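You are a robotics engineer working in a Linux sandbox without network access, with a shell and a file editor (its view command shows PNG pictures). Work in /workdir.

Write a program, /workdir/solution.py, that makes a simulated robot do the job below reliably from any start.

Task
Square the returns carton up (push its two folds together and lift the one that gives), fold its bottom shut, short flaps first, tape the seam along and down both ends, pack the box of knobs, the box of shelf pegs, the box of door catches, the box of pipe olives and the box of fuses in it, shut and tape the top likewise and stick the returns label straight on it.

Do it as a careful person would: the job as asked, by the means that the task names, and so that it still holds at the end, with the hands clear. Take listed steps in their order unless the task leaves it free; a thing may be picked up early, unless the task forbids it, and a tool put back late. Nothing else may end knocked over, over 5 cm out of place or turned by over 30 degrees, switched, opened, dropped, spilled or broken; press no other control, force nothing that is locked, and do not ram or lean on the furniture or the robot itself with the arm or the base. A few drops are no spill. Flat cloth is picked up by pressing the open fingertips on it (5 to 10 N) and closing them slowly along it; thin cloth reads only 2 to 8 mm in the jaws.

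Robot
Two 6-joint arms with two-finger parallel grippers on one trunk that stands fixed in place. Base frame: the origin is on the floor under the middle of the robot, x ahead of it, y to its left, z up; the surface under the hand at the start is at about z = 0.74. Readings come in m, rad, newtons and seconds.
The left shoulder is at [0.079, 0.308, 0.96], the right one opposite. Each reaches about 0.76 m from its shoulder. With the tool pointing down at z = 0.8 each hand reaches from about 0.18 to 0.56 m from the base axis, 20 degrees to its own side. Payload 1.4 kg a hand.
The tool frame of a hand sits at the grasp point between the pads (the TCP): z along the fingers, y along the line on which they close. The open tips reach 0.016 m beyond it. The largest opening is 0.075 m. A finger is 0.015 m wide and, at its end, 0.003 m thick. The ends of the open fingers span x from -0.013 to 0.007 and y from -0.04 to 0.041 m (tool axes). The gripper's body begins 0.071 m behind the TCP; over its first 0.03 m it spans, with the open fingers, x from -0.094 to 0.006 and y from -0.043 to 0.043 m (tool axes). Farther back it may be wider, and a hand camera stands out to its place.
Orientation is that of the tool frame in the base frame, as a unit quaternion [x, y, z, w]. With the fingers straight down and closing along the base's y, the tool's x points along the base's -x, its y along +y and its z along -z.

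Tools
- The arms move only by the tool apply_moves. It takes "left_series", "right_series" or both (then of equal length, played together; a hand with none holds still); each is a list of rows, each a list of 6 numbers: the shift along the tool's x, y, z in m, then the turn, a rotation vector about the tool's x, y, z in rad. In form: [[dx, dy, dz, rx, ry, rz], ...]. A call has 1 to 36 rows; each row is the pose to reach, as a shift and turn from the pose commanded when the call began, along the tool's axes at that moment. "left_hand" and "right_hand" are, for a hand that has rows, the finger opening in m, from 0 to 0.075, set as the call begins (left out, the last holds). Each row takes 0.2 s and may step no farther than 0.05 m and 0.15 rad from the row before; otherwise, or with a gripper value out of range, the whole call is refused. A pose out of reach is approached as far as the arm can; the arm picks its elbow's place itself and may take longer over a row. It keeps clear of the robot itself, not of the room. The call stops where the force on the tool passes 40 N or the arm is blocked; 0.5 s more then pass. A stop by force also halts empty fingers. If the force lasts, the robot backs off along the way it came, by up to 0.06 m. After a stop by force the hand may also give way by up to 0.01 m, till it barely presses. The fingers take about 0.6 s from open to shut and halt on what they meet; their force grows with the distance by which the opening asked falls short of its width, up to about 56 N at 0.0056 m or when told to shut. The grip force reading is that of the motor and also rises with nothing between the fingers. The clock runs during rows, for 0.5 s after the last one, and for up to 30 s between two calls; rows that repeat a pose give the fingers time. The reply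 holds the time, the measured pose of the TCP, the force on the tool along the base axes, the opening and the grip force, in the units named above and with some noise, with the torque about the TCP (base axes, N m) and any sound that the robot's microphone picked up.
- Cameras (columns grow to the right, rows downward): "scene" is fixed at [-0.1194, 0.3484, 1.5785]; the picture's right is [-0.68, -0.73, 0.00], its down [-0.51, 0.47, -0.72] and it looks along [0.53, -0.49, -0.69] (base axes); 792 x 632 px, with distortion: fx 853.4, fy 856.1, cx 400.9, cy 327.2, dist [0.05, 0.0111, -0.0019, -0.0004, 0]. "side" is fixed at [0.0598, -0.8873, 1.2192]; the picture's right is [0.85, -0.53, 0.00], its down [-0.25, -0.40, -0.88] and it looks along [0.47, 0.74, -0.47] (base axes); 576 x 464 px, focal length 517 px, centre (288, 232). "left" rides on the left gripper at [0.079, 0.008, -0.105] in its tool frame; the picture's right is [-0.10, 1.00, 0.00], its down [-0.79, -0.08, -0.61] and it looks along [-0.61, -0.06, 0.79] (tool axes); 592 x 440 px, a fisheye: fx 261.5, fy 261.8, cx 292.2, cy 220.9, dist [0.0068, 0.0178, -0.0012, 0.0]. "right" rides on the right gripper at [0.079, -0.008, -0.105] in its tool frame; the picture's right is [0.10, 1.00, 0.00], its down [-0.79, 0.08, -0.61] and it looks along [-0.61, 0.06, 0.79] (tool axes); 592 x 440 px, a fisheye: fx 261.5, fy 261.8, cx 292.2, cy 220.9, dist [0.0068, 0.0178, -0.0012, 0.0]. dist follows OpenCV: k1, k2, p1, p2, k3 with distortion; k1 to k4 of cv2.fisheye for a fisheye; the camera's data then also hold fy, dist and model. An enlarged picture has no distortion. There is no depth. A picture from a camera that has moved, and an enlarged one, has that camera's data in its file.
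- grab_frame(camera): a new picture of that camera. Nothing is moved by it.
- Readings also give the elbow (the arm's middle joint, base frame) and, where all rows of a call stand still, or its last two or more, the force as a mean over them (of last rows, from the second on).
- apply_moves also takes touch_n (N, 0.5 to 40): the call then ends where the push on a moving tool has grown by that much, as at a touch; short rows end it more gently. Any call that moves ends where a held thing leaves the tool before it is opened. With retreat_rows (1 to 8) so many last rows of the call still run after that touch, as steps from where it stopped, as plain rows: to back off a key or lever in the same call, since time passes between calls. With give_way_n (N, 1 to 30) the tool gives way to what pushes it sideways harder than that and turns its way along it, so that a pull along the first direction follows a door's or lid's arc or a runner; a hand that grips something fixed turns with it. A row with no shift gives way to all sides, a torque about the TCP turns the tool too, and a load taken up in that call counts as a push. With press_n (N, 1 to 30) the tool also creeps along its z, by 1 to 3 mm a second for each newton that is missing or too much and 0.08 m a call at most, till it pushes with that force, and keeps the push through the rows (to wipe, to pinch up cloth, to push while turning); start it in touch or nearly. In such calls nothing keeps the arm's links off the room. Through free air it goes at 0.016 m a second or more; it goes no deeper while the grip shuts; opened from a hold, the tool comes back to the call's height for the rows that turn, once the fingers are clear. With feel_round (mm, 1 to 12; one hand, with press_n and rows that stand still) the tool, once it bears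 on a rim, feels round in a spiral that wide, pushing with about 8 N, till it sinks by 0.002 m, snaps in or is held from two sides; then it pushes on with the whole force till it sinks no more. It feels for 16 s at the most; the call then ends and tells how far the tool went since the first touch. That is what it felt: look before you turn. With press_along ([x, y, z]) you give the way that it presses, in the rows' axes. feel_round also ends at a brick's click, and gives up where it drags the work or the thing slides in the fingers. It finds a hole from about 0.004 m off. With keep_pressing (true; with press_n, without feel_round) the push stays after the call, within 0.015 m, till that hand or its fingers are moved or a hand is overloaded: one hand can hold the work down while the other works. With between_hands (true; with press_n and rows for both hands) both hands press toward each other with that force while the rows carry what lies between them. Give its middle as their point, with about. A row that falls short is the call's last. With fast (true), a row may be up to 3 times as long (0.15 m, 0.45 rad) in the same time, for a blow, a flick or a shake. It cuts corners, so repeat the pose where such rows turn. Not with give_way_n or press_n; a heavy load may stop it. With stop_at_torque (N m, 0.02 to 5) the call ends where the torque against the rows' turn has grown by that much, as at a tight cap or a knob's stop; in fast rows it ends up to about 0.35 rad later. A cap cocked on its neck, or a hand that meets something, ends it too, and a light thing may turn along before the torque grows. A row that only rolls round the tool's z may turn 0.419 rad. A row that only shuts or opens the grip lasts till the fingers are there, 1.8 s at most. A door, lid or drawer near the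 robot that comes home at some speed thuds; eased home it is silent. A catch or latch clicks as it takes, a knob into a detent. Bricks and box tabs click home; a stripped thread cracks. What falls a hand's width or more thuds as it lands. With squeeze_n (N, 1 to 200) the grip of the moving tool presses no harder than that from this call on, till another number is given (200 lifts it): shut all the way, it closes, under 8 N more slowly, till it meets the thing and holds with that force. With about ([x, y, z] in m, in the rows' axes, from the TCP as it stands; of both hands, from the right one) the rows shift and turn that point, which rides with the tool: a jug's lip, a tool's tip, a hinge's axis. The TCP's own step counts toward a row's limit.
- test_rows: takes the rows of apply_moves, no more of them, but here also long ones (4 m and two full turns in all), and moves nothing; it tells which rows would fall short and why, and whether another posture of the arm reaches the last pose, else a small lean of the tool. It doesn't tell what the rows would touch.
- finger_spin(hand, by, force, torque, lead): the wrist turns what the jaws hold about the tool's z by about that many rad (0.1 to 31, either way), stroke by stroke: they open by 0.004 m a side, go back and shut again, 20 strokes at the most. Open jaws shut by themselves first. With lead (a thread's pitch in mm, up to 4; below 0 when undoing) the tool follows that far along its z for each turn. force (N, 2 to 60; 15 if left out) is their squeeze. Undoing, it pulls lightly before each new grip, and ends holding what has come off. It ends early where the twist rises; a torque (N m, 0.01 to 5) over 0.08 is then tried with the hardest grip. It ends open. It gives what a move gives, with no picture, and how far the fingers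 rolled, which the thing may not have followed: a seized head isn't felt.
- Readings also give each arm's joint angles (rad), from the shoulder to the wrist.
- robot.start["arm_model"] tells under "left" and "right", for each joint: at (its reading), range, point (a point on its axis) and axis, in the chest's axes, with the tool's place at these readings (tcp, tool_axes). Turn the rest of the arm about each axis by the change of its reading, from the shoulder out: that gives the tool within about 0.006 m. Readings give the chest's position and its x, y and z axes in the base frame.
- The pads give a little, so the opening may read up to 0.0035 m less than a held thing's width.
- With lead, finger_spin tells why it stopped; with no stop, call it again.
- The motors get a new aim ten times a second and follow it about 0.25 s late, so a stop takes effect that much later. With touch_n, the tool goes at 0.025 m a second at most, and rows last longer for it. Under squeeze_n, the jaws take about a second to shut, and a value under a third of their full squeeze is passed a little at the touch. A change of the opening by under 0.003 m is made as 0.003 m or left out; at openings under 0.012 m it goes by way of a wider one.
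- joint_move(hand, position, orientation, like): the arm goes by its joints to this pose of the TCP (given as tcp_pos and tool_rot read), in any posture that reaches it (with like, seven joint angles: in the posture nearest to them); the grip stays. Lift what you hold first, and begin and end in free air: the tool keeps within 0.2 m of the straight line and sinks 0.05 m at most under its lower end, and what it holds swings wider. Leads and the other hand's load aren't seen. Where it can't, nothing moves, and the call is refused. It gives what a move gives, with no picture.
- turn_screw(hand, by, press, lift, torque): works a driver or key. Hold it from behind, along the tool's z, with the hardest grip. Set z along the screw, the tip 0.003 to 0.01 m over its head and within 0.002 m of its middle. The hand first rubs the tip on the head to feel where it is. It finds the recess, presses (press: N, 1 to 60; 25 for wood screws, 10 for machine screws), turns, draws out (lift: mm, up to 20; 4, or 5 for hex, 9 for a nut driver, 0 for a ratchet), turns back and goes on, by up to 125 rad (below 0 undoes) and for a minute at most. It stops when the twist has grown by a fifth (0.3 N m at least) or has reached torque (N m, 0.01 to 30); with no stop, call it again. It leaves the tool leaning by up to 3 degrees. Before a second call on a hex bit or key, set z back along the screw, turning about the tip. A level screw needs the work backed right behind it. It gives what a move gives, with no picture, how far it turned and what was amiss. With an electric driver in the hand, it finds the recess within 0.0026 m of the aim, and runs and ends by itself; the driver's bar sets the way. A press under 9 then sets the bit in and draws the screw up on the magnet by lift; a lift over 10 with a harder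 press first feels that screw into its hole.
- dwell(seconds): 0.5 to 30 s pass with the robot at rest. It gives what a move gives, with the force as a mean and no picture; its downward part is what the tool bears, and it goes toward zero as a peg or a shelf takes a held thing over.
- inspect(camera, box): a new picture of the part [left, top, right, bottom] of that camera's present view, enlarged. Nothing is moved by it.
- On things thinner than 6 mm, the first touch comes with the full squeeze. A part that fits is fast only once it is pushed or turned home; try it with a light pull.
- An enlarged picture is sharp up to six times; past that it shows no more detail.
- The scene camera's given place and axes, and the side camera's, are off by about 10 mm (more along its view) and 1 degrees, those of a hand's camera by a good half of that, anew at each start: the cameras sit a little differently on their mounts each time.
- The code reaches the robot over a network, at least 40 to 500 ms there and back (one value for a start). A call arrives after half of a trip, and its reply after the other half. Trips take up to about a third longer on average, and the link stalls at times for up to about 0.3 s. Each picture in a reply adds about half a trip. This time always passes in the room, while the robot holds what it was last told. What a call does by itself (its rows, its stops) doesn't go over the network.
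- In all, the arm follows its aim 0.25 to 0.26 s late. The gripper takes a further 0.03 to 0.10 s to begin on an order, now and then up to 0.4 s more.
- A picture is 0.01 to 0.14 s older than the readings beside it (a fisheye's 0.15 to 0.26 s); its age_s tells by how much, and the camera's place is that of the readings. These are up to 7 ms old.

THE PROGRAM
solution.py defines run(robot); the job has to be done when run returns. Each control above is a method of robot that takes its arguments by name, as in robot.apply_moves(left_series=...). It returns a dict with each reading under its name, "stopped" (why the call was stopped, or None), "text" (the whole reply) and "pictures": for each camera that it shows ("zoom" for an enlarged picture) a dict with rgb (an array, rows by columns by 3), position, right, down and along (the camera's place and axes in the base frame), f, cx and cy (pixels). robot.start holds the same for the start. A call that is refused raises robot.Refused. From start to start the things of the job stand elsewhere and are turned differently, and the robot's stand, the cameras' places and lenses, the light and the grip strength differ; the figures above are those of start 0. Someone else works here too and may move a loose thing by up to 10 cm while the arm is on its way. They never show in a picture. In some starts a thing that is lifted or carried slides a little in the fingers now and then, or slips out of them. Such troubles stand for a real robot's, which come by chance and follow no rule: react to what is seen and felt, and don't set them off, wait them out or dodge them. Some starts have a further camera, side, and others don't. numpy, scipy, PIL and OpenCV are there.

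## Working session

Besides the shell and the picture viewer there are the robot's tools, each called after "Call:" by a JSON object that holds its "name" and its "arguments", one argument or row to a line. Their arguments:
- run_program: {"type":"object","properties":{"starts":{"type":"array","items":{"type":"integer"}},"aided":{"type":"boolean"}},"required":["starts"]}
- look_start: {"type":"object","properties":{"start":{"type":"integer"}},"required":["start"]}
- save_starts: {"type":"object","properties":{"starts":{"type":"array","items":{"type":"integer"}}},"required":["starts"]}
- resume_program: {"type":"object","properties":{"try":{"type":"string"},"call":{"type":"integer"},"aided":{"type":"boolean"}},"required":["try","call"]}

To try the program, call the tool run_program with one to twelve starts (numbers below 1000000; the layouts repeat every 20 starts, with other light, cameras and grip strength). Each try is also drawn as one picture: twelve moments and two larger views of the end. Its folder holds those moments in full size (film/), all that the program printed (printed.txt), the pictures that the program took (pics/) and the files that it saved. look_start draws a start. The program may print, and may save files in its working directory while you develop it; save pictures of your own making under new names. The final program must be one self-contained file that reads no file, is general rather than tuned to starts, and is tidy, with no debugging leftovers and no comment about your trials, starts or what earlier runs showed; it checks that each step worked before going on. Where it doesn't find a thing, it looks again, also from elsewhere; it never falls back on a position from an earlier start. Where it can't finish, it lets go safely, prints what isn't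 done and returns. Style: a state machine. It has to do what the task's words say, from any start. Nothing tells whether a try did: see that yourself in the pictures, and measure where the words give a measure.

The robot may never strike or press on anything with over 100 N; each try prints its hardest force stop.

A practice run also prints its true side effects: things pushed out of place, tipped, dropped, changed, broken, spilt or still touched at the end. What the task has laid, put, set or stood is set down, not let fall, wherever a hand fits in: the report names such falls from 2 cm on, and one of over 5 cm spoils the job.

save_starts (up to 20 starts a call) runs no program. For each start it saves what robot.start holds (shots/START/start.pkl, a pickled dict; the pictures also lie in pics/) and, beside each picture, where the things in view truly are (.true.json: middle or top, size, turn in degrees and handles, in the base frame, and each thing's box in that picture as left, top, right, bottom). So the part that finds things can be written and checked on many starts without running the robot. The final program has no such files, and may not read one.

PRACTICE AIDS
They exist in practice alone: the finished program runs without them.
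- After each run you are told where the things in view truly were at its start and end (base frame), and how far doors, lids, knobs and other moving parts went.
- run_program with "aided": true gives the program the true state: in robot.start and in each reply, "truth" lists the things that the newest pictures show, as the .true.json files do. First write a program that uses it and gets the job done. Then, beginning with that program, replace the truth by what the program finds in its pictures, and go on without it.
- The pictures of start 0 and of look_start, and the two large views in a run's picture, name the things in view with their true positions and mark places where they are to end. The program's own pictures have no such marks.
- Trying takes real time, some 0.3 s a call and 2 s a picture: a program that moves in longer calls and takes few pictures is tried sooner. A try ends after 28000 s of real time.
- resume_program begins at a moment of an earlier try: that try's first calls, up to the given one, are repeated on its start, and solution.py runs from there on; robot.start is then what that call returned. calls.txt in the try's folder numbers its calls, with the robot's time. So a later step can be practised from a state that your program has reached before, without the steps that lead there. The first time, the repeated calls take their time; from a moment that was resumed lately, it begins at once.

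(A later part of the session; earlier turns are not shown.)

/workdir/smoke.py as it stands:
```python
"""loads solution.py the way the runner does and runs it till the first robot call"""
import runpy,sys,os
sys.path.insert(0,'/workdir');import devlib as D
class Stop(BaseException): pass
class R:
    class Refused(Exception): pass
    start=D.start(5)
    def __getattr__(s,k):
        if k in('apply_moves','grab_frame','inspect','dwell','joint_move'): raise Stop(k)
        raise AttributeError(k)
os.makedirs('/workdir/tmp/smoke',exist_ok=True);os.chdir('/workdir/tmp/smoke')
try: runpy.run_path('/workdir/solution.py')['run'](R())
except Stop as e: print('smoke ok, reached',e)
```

View /workdir/runs/093_start16/film.png

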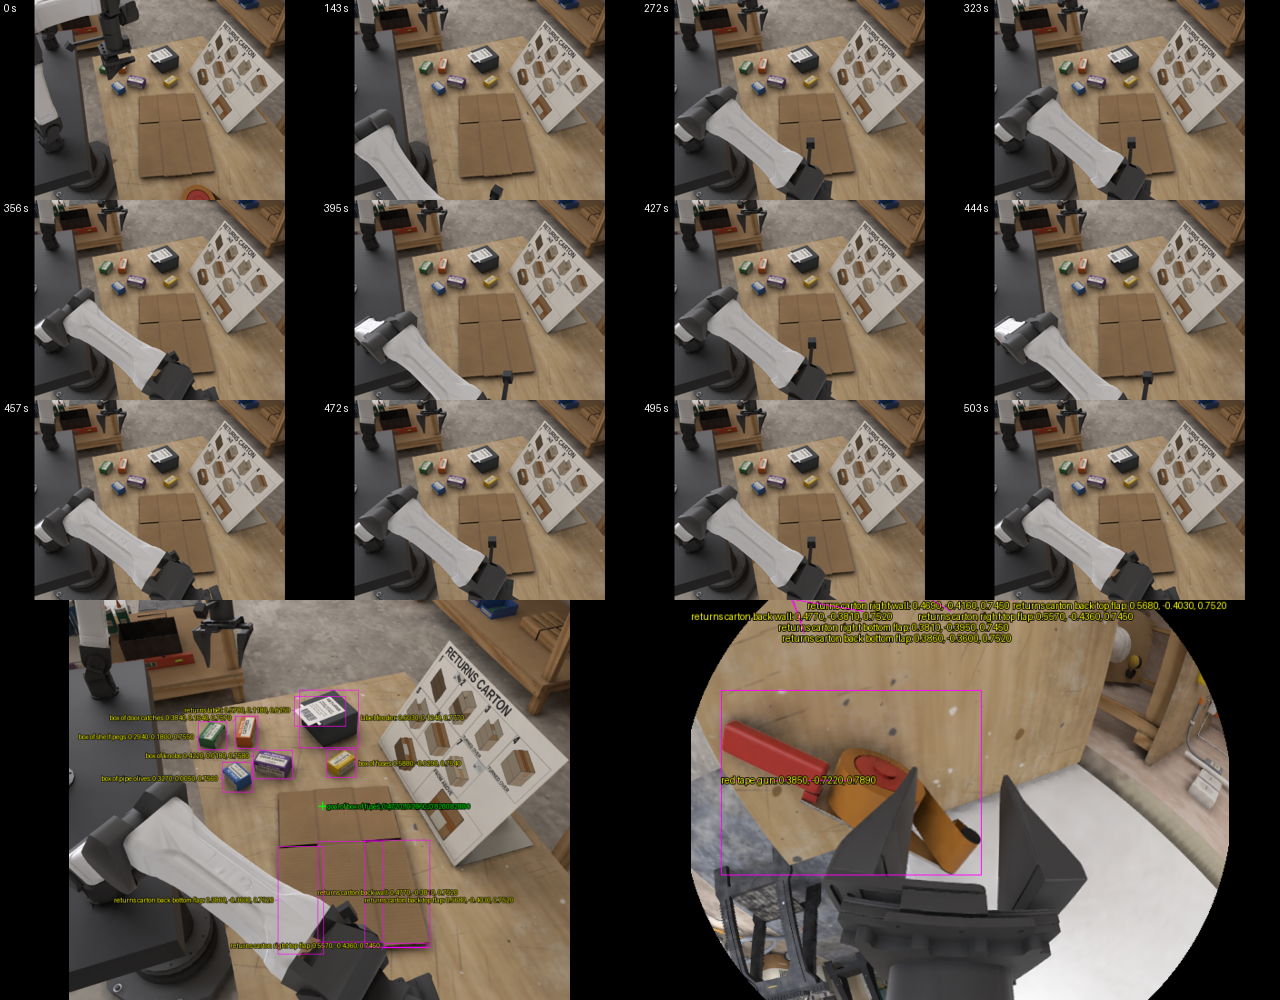

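```bash
cd /workdir && ls && ls bak && wc -l src/*.py
```

```text
__pycache__
allmock.sh
bak
devlib.py
ed.py
exp
final.py
go.sh
last.sh
lib.py
m.py
mk.sh
mock.py
old
pics
py
runs
rv.py
see.sh
shots
smoke.py
solution.py
src
st.sh
start0
svall.sh
tmp
tools_montage.py
tr.sh
tv.sh
exp_1500
solution_077.py
solution_089.py
src_062
src_063
src_065
src_066
src_068
src_073
src_075
src_077
src_081
src_088
src_089
src_092
src_1500
src_1600
src_1730
src_1850
src_2000
src_2100
src_2240
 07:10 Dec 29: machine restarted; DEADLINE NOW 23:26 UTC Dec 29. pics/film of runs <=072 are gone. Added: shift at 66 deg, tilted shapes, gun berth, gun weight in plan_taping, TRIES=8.
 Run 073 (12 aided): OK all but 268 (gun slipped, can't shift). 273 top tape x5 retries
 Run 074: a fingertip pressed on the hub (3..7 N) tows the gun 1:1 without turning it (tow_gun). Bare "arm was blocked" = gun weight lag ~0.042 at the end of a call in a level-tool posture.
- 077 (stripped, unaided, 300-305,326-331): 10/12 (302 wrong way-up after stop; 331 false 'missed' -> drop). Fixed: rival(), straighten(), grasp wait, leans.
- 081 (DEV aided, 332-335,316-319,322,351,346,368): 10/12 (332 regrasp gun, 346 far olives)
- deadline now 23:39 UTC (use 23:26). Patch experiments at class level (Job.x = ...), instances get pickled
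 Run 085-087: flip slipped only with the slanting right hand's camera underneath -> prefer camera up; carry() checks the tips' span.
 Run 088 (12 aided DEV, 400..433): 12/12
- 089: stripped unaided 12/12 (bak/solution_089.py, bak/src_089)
   316 src/a_geom.py
   115 src/b_room.py
   320 src/c_motion.py
   309 src/d_things.py
   260 src/e_sight.py
   210 src/f_eyes.py
   347 src/g_bench.py
   128 src/h_survey.py
   288 src/i_boxes.py
   609 src/j_carton.py
   486 src/k_tape.py
   129 src/l_label.py
   150 src/m_job.py
    84 src/z_dev.py
  3751 total
```

```bash
cd /workdir && diff -r bak/src_089 bak/src_092 | head -400
```

```text
diff -r bak/src_089/c_motion.py bak/src_092/c_motion.py
53a54,57
>     def relax(self):
>         """Drops what was added to the commands to make up for friction."""
>         self.trim = np.zeros(6)
> 
300c304
<                 self.arms[hand].trim = np.zeros(6)
---
>                 self.arms[hand].relax()
diff -r bak/src_089/g_bench.py bak/src_092/g_bench.py
290a291
>             arm.relax()
diff -r bak/src_089/i_boxes.py bak/src_092/i_boxes.py
93,97c93,107
<     def sweep(self, name):
<         """Pushes a box that neither hand can take toward one of the shoulders, with the flat of the closed fingers."""
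<         box, plans = self.things[name], []
<         turn, lean, side, far = (v[:, 0] for v in choices(rad(np.arange(-30, 31, 5)), rad([45, 52, 59, 65, 70]), (1, -1), (0.03, 0.06, 0.09)))
<         for hand in HANDS:
---
>     def plan_towing(self, name):
>         """The best way to draw a box nearer to a shoulder, as a hand, its poses and the box's new place.
>         The box may nudge the carton on its way."""
>         box, plans = self.things[name], [(-1, None, None, None)]
>         way, far = (v[:, 0] for v in choices(rad(np.arange(0, 360, 15)), (0.025, 0.04, 0.06, 0.085)))
>         pulls = times(far, heading(way))
>         places = shifted(box.T, pulls)
>         nudged = [(T, half - 0.014 * (half > 0.02)) for T, half in self.room["carton"]]
>         now, midway, there = (self.room_at(box, T, [name, "carton"], nudged) for T in (box.T[None], between(box.T, places, 0.5), places))
>         free = np.minimum(midway, there) > min(now[0] - 0.002, 0.008)
>         pulls, places = pulls[free], places[free]
>         worth = (np.minimum(there, 0.035) - 0.4 * far)[free] + 0.03 * (self.ranks(name, places) > 0)
>         turn, lean, roll = (v[:, 0] for v in choices(rad(np.arange(-30, 31, 10)), rad(np.arange(30, 76, 5)), rad([0, 90, -90])))
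>         for hand in HANDS * bool(len(places)):
>             gain = norm(origin(box.T) - SHOULDER[hand]) - norm(origin(places) - SHOULDER[hand])
99,111c109,122
<             push = times(side, heading(yaw + SHUT))
<             places = shifted(box.T @ pose(R=rot(Z, wrap(yaw - yaw_of(axis(box.T, 0)), SHUT))), times(far, push))
<             R, ahead = axes(aimed(yaw, lean)[..., 2], x=push), 0.008 * heading(yaw) + (0.017 - box.size[2] / 2) * Z
<             start, end = (tip_at(origin(T) + ahead - times(np.abs(along(inv(T), push)) @ box.size / 2 + off, push), R)
<                           for T, off in ((box.T, 0.02), (places, 0.007)))
<             poses = np.stack([raised(start, 0.055), start, end, raised(shifted(end, -0.015 * push), 0.055)], 1)
<             room = self.rate(hand, poses, but=("table", name), touched=self.room["table"])
<             free = (self.room_at(box, places, [name]) > 0.015) & (self.room_at(box, between(box.T, places, 0.5), [name]) > 0.008)
<             gain = np.subtract(*(np.min([norm(origin(T) - shoulder) for shoulder in SHOULDER.values()], 0) for T in (box.T, places)))
<             score = np.where(free & (room > 0.002) & (gain > 0.003), gain + 2 * np.minimum(room, 0.008) + self.whim(len(room)), -1)
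<             plans.append((score.max(), hand, poses[np.argmax(score)], places[np.argmax(score)]))
<         _, hand, poses, place = plans[best(np.array([plan[0] for plan in plans]), f"reach the {name}")]
<         note("  sweep", name, hand, origin(box.T).round(3), origin(place).round(3), axis(poses[0], 2).round(2))  # DEV
---
>             starts = tip_at(origin(box.T) + box.size[2] / 2 * Z + 0.009 * heading(yaw), aimed(yaw, lean, roll))
>             ease = np.minimum(self.rate(hand, starts[:, None], but=[name]), 0.025) - 0.003 * np.abs(turn) + self.whim(len(turn))
>             for start in starts[np.argsort(-ease)[:12]]:
>                 ends = shifted(start, pulls)
>                 poses = np.stack(np.broadcast_arrays(raised(start, 0.035), start, ends, raised(ends, 0.05)), 1)
>                 room = self.rate(hand, poses, but=[name])
>                 score = np.where((room > 0.002) & (gain > 0.003), 1 + worth + gain + 2 * np.minimum(room, 0.025) + 3 * self.whim(len(room)), -1)
>                 plans.append((score.max(), hand, poses[np.argmax(score)], places[np.argmax(score)]))
>         return plans[best(np.array([plan[0] for plan in plans]), f"reach the {name}")][1:]
> 
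>     def tow(self, name):
>         """Draws a box that neither hand can carry off along the table, by a fingertip pressed on its top."""
>         box, (hand, poses, place) = self.things[name], self.plan_towing(name)
>         note("  tow", name, hand, origin(box.T).round(3), origin(place).round(3), axis(poses[0], 2).round(2), axis(poses[0], 0).round(2))  # DEV
115,116c126,127
<         poses = shifted(poses, origin(self.things[name].T) - origin(box.T))
<         self.move({hand: poses[:2]}, speed=0.07)
---
>         _, start, end, _ = shifted(poses, origin(self.things[name].T) - origin(box.T))
>         self.move({hand: raised(start, 0.012)})
118,119c129,132
<         self.move({hand: poses[2]}, speed=0.04, hold=1)
<         self.move({hand: poses[3]}, hold=1)
---
>         self.move({hand: raised(start, -0.006)}, speed=0.04)
>         self.move({hand: Path(raised(start, -0.002), -4 * Z)}, speed=0.04, hold=1)
>         self.move({hand: Path(raised(end, -0.002), 2 * unit(origin(end) - origin(start)) - 4 * Z)}, speed=0.05, hold=1)
>         self.move({hand: raised(self.arms[hand].now, vec(0, 0.05))})
145,147c158,160
<                 far = [name for name in stuck if name in waiting and self.out_of_reach(name)]
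<                 if far:
<                     self.sweep(far[0])
---
>                 still = [name for name in stuck if name in waiting]
>                 if still:
>                     self.tow(max(still, key=self.out_of_reach))
200c213
<                 self.sweep(name)
---
>                 self.tow(name)
diff -r bak/src_089/j_carton.py bak/src_092/j_carton.py
7a8
> FLAT_SITES = (0.39, 0.48), (-0.26, -0.15), rad([-96, -78])
93a95,98
>     def footing(self):
>         """A frame on the table, under the middle of the wall that the carton lies on."""
>         return level(self.carton.wall(3) @ pose(R=rot(X, -SHUT)), TABLE)
> 
96c101
<         wall = level(self.carton.wall(3) @ pose(R=rot(X, -SHUT)), TABLE)
---
>         wall = self.footing()
104c109,110
<         """How far the carton is shifted, how far off the folds the fingers come down, how they lean and where they bear."""
---
>         """How well the arms can square the carton, how far it is shifted meanwhile, how far off the folds
>         the fingers come down, how they lean and where they bear."""
114c120
<         left_lean, left_out, right_out, place, off = choices((15, 23, 31, 39), (0.1, 0.3, 0.5), (0.1, 0.25, 0.4, 0.55),
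---
>         left_lean, left_out, right_out, place, off = choices((15, 23, 31, 39), (0.1, 0.3, 0.5, 0.7), (0.1, 0.25, 0.4, 0.55, 0.7),
128,130c134,183
<         k = best(np.minimum(np.min(scores, 0), 0.012) - cost[:, 0] + self.whim(len(cost)) + 0.008, "square the carton")
<         note("  squaring", shift, off[k], left_lean[k], left_out[k], right_out[k], place[k], scores[0][k].round(3), scores[1][k].round(3))  # DEV
<         return shift, off[k, 0], [v[k, 0] for v in (left_lean, left_out, right_out, place)]
---
>         cost += 0.008 * (np.maximum(left_out, right_out) > 0.6)
>         score = np.minimum(np.min(scores, 0), 0.012) - cost[:, 0] + self.whim(len(cost))
>         k = int(np.argmax(score))
>         note("  squaring", score[k].round(4), shift, off[k], left_lean[k], left_out[k], right_out[k], place[k], scores[0][k].round(3), scores[1][k].round(3))  # DEV
>         return score[k], shift, off[k, 0], [v[k, 0] for v in (left_lean, left_out, right_out, place)]
> 
>     def better_footing(self):
>         """Where to take a flat carton that lies badly for the arms, or None."""
>         here, fixed = self.footing(), self.blocks((*FIXTURES, "carton", *BOXES))
>         if origin(here)[0] > 0.355 and self.plan_squaring()[0] > 0.002:
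>             return None
>         steps = np.hstack(choices(*[np.linspace(-0.12, 0.12, 13)] * 2, rad(np.arange(-30, 31, 6))))
>         there, weights = steps + (*origin(here)[:2], yaw_of(axis(here, 0))), (1, 1, 0.25)
>         places, outline = lying(there[:, 0], there[:, 1], TABLE, there[:, 2]), at(inv(here), spread(self.carton.blocks()))
>         now, midway, room = (off_blocks(at(T[:, None], outline), fixed).min(1) for T in (here[None], between(here, places, 0.5), places))
>         cost = (np.abs(there - np.clip(there, *np.transpose(FLAT_SITES))) + 0.3 * np.abs(steps)) @ weights
>         free = (np.minimum(midway, room) > min(now[0] - 0.002, 0.015)) & (there[:, 0] > min(self.table[0][0] + 0.1, origin(here)[0] - 0.001))
>         k = int(np.argmin(np.where(free, cost, 1)))
>         return places[k] if np.abs(steps[k]) @ weights > 0.015 else None
> 
>     def tow_carton(self, goal):
>         """Slides the flat carton to another footing, under two fingertips that press on it."""
>         def tips(hand):
>             return tip_at(at(between(self.footing(), goal, np.linspace(0, 1, 6)), (spots[hand][0], 0, 0.011)), spots[hand][1])
> 
>         start, spots, other = self.footing(), {}, None
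>         way = between(start, goal, np.linspace(0, 1, 4))
>         self.make_room([(T @ inv(start) @ B, half + 0.008) for T in way[1:] for B, half in self.carton.blocks()], open_carton(self.top_site))
>         for hand, places in (("left", (-0.08, -0.04)), ("right", (0.12, 0.17, 0.22))):
>             place, turn, lean, roll = choices(places, rad([-20, 0, 20]), rad(np.arange(15, 66, 10)), rad([0, 90, -90]))
>             points = at(way, vec(place, 0, 0.011))
>             R = aimed(yaw_of(points[:, :1] - SHOULDER[hand]) + turn, lean, roll)
>             poses = tip_at(points, R)
>             room = self.rate(hand, chained(poses, raised(poses[:, [0, -1]], 0.05)), but=["carton"], other=other)
>             k = best(np.where(room > 0.002, 0.1 + np.minimum(room, 0.008) - 0.003 * lean[:, 0] + 0.02 * np.abs(place[:, 0]), -1), "tow the carton")
>             spots[hand], other = (place[k, 0], R[k, 0]), self.swept(hand, poses[k])
>         note("  tow carton", origin(start).round(3), deg(yaw_of(axis(start, 0))).round(), origin(goal).round(3), deg(yaw_of(axis(goal, 0))).round(), [(p, R[:, 2].round(2), R[:, 0].round(2)) for p, R in spots.values()])  # DEV
>         self.travel({hand: raised(tips(hand)[0], 0.05) for hand in HANDS}, dict.fromkeys(HANDS, 0))
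>         self.confirm_carton()
>         ways = {hand: tips(hand) for hand in HANDS}
>         self.move({hand: raised(poses[0], vec(0.012, -0.005)) for hand, poses in ways.items()}, speed=0.05)
>         self.move({hand: Path(poses[0], -4 * Z) for hand, poses in ways.items()}, speed=0.04, hold=1)
>         self.move({hand: Path(poses[1:], 3 * unit(origin(poses[-1]) - origin(poses[0]) + 1e-6) - 4 * Z) for hand, poses in ways.items()},
>                   speed=0.04, hold=1)
>         self.move({hand: raised(arm.now, vec(0, 0.05)) for hand, arm in self.arms.items()})
>         self.eyes.expect(self.carton.placed(goal @ inv(self.footing()) @ self.carton.T), carton_doubt(0.015, 0.08))
>         self.stand_back()
>         self.watch(sure=0.8)
>         if gap(start, self.footing())[0] + 0.25 * gap(start, self.footing())[1] < 0.01:
>             raise Trouble("the carton hasn't come along")
135c188,189
<         shift, off, style = self.plan_squaring()
---
>         score, shift, off, style = self.plan_squaring()
>         best(np.array([score + 0.008]), "square the carton")
201a256,260
>         goal = self.better_footing() if self.carton.corner < rad(10) and self.tows_left else None
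>         if goal is not None:
>             self.tows_left -= 1
>             self.tow_carton(goal)
>             return State.CLEAR
247c306
<         self.approach(hand, chained(backed(poses(0), 0.045), poses(tilts)), 0.06,
---
>         self.approach(hand, chained(backed(poses(0), (0.045, 0.031)[self.tries[self.state] % 2]), poses(tilts)), 0.06,
325,332c384,391
<     def draw_off(self, name):
<         """Draws the carton away from a box, if that lets a hand get at the box."""
<         goals = [self.carton.placed(T) for T in shifted(self.carton.T, 0.045 * heading(rad(np.arange(0, 360, 30))))]
<         score = [min(off_blocks(spread(goal.blocks()[::3]), self.blocks((*FIXTURES, "carton"))).min(), 0.04 - self.overhang(goal),
<                      max(self.reach_of(hand, name, self.things[name].T[None], ANY_LEAN, but=["carton"], solid=goal.blocks())[0]
<                          for hand in HANDS)) for goal in goals]
<         if max(score) > 0.004:
<             self.draw_to(goals[int(np.argmax(score))])
---
>     def draw_off(self, reach):
>         """Draws the carton aside, if that lets a hand get at a thing. Given a carton, reach tells how well."""
>         for far in (0.045, 0.08):
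>             goals = [self.carton.placed(T) for T in shifted(self.carton.T, far * heading(rad(np.arange(0, 360, 30))))]
>             score = [min(off_blocks(spread(goal.blocks()[::3]), self.blocks((*FIXTURES, "carton"))).min(),
>                          0.04 - self.overhang(goal), reach(goal)) for goal in goals]
>             if max(score) > 0.003:
>                 return self.draw_to(goals[int(np.argmax(score))])
diff -r bak/src_089/k_tape.py bak/src_092/k_tape.py
209c209,210
<         """Where the arms have little room for taping the carton, draws it to a place at the site where they have more."""
---
>         """Where the arms have little room for taping the carton, draws it to a place where they have more:
>         at its site or, failing that, toward the other one."""
215,218c216,224
<             goals = [self.set_at(nudged(self.site, vec(x, -0.004, 0, 0, 0, rad(turn))))
<                      for x, turn in ((0.004, 1), (0.014, 4), (-0.01, -1), (0.025, 6))]
<             rooms = np.array([self.plan_taping(goal)[0] for goal in goals]) - 0.001 * np.arange(len(goals))
<             if rooms.max() < min(room + 0.003, 0.01):
---
>             plans, other = [], self.bottom_site if self.site is self.top_site else self.top_site
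>             for site in between(self.site, other, vec(0, 0.5, 1)):
>                 for k, (x, turn) in enumerate(((0.004, 1), (0.014, 4), (-0.01, -1), (0.025, 6))):
>                     goal = self.set_at(nudged(site, vec(x, -0.004, 0, 0, 0, rad(turn))))
>                     plans.append((self.plan_taping(goal)[0] - 0.001 * k, goal))
>                 most, goal = max(plans, key=lambda plan: plan[0])
>                 if max(most, room) > -0.003:
>                     break
>             if most < min(room + 0.003, 0.01):
220c226
<             self.draw_to(goals[np.argmax(rooms)])
---
>             self.draw_to(goal)
diff -r bak/src_089/l_label.py bak/src_092/l_label.py
6a7
> LABEL_STYLES = choices(rad([12, 16, 20, 25]), rad(np.arange(-50, 41, 10)), (1, -1), (1, -1))  # pitch, skew, face, flap
16,17c17,28
<     def label_place(self, side):
<         return self.carton.T @ pose(vec(0, 0.044 * side, LID + 0.001))
---
>     def label_place(self, side, carton=None):
>         return (carton or self.carton).T @ pose(vec(0, 0.044 * side, LID + 0.001))
> 
>     def rate_labelling(self, carton):
>         """For each style, how well the left hand can peel the label and lay it on a carton, and its poses for laying."""
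>         *style, side = LABEL_STYLES
>         taking = self.things[LABEL].T @ label_grip(*style)
>         laying = raised(self.label_place(side, carton) @ label_grip(*style, vec(CARRIED, LAID)), vec(0.08, 0.006))
>         peel = self.rate("left", chained(backed(taking, 0.045), taking, raised(taking, 0.1)), 0.03, [LABEL, "carton"], carton.blocks(),
>                          touched=self.room[LABEL][1:])
>         lay = self.rate("left", chained(laying, backed(laying[:, 1:], 0.05)), 0.012, ["carton"], touched=carton.blocks())
>         return np.minimum(peel, lay), laying
21,27c32,33
<         pitch, skew, face, side = choices(rad([12, 16, 20, 25]), rad(np.arange(-30, 31, 10)), (1, -1), (1, -1))
<         taking = self.things[LABEL].T @ label_grip(pitch, skew, face)
<         laying = raised(self.label_place(side) @ label_grip(pitch, skew, face, vec(CARRIED, LAID)), vec(0.08, 0.006))
<         room = np.minimum(self.rate("left", chained(backed(taking, 0.045), taking, raised(taking, 0.1)), 0.03, [LABEL],
<                                     touched=self.room[LABEL][1:]),
<                           self.rate("left", chained(laying, backed(laying[:, 1:], 0.05)), 0.012, ["carton"], touched=self.carton.blocks()))
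<         cost = 0.01 * np.abs(pitch - rad(15)) + 0.012 * np.abs(skew)
---
>         (pitch, skew, face, side), (room, laying) = LABEL_STYLES, self.rate_labelling(self.carton)
>         cost = 0.01 * np.abs(pitch - rad(15)) + 0.012 * np.abs(skew) + 0.02 * np.maximum(np.abs(skew) - rad(30), 0)
42a49,50
>         if self.rate_labelling(self.carton)[0].max() <= -0.002:
>             self.draw_off(lambda carton: self.rate_labelling(carton)[0].max())
diff -r bak/src_089/m_job.py bak/src_092/m_job.py
27c27
<         self.packed, self.taped = {}, None
---
>         self.packed, self.taped, self.tows_left = {}, None, 3
102,106c102,108
<             if not self.over_carton(waiting[0]) and self.out_of_reach(waiting[0]):
<                 self.draw_off(waiting[0])
<             self.pack(waiting[0])
<             if waiting[0] not in self.packed:
<                 raise Trouble(f"the {waiting[0]} isn't in the carton")
---
>             name = waiting[0]
>             if not self.over_carton(name) and self.out_of_reach(name):
>                 self.draw_off(lambda carton: max(self.reach_of(hand, name, self.things[name].T[None], ANY_LEAN, but=["carton"],
>                                                                solid=carton.blocks())[0] for hand in HANDS))
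>             self.pack(name)
>             if name not in self.packed:
>                 raise Trouble(f"the {name} isn't in the carton")
124a127,128
>         for arm in self.arms.values():
>             arm.relax()
diff -r bak/src_089/z_dev.py bak/src_092/z_dev.py
65c65
<     job = unplain(data); job.robot = robot; job.__dict__.setdefault("taped", None); job.__dict__.setdefault("missed", []); job.mishaps = Trouble, robot.Refused, ValueError, LookupError; job.eyes.motion, job.eyes.arms = job, job.arms
---
>     job = unplain(data); job.robot = robot; job.__dict__.setdefault("taped", None); job.__dict__.setdefault("tows_left", 3); job.__dict__.setdefault("missed", []); job.mishaps = Trouble, robot.Refused, ValueError, LookupError; job.eyes.motion, job.eyes.arms = job, job.arms
```

```bash
cd /workdir && cp -r src bak/src_093 && cp bak/src_092/*.py src/ && python3 final.py && ./py smoke.py && wc -l solution.py && grep -c DEV solution.py; cp solution.py bak/solution_092.py
```

```text
unused top []
unused in likeness 785 {'part'}
unused in likeness 914 {'outer', 'part'}
unused in likeness 955 {'part'}
unused in downward 1505 {'Q'}
unused in face 1593 {'Q'}
unused in stand_back 1602 {'poses'}
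attrs never read []
self attrs never set {'__dict__'}
3480 lines; longest 156 ; words: ['Note']
smoke ok, reached grab_frame
3480 solution.py
0
```

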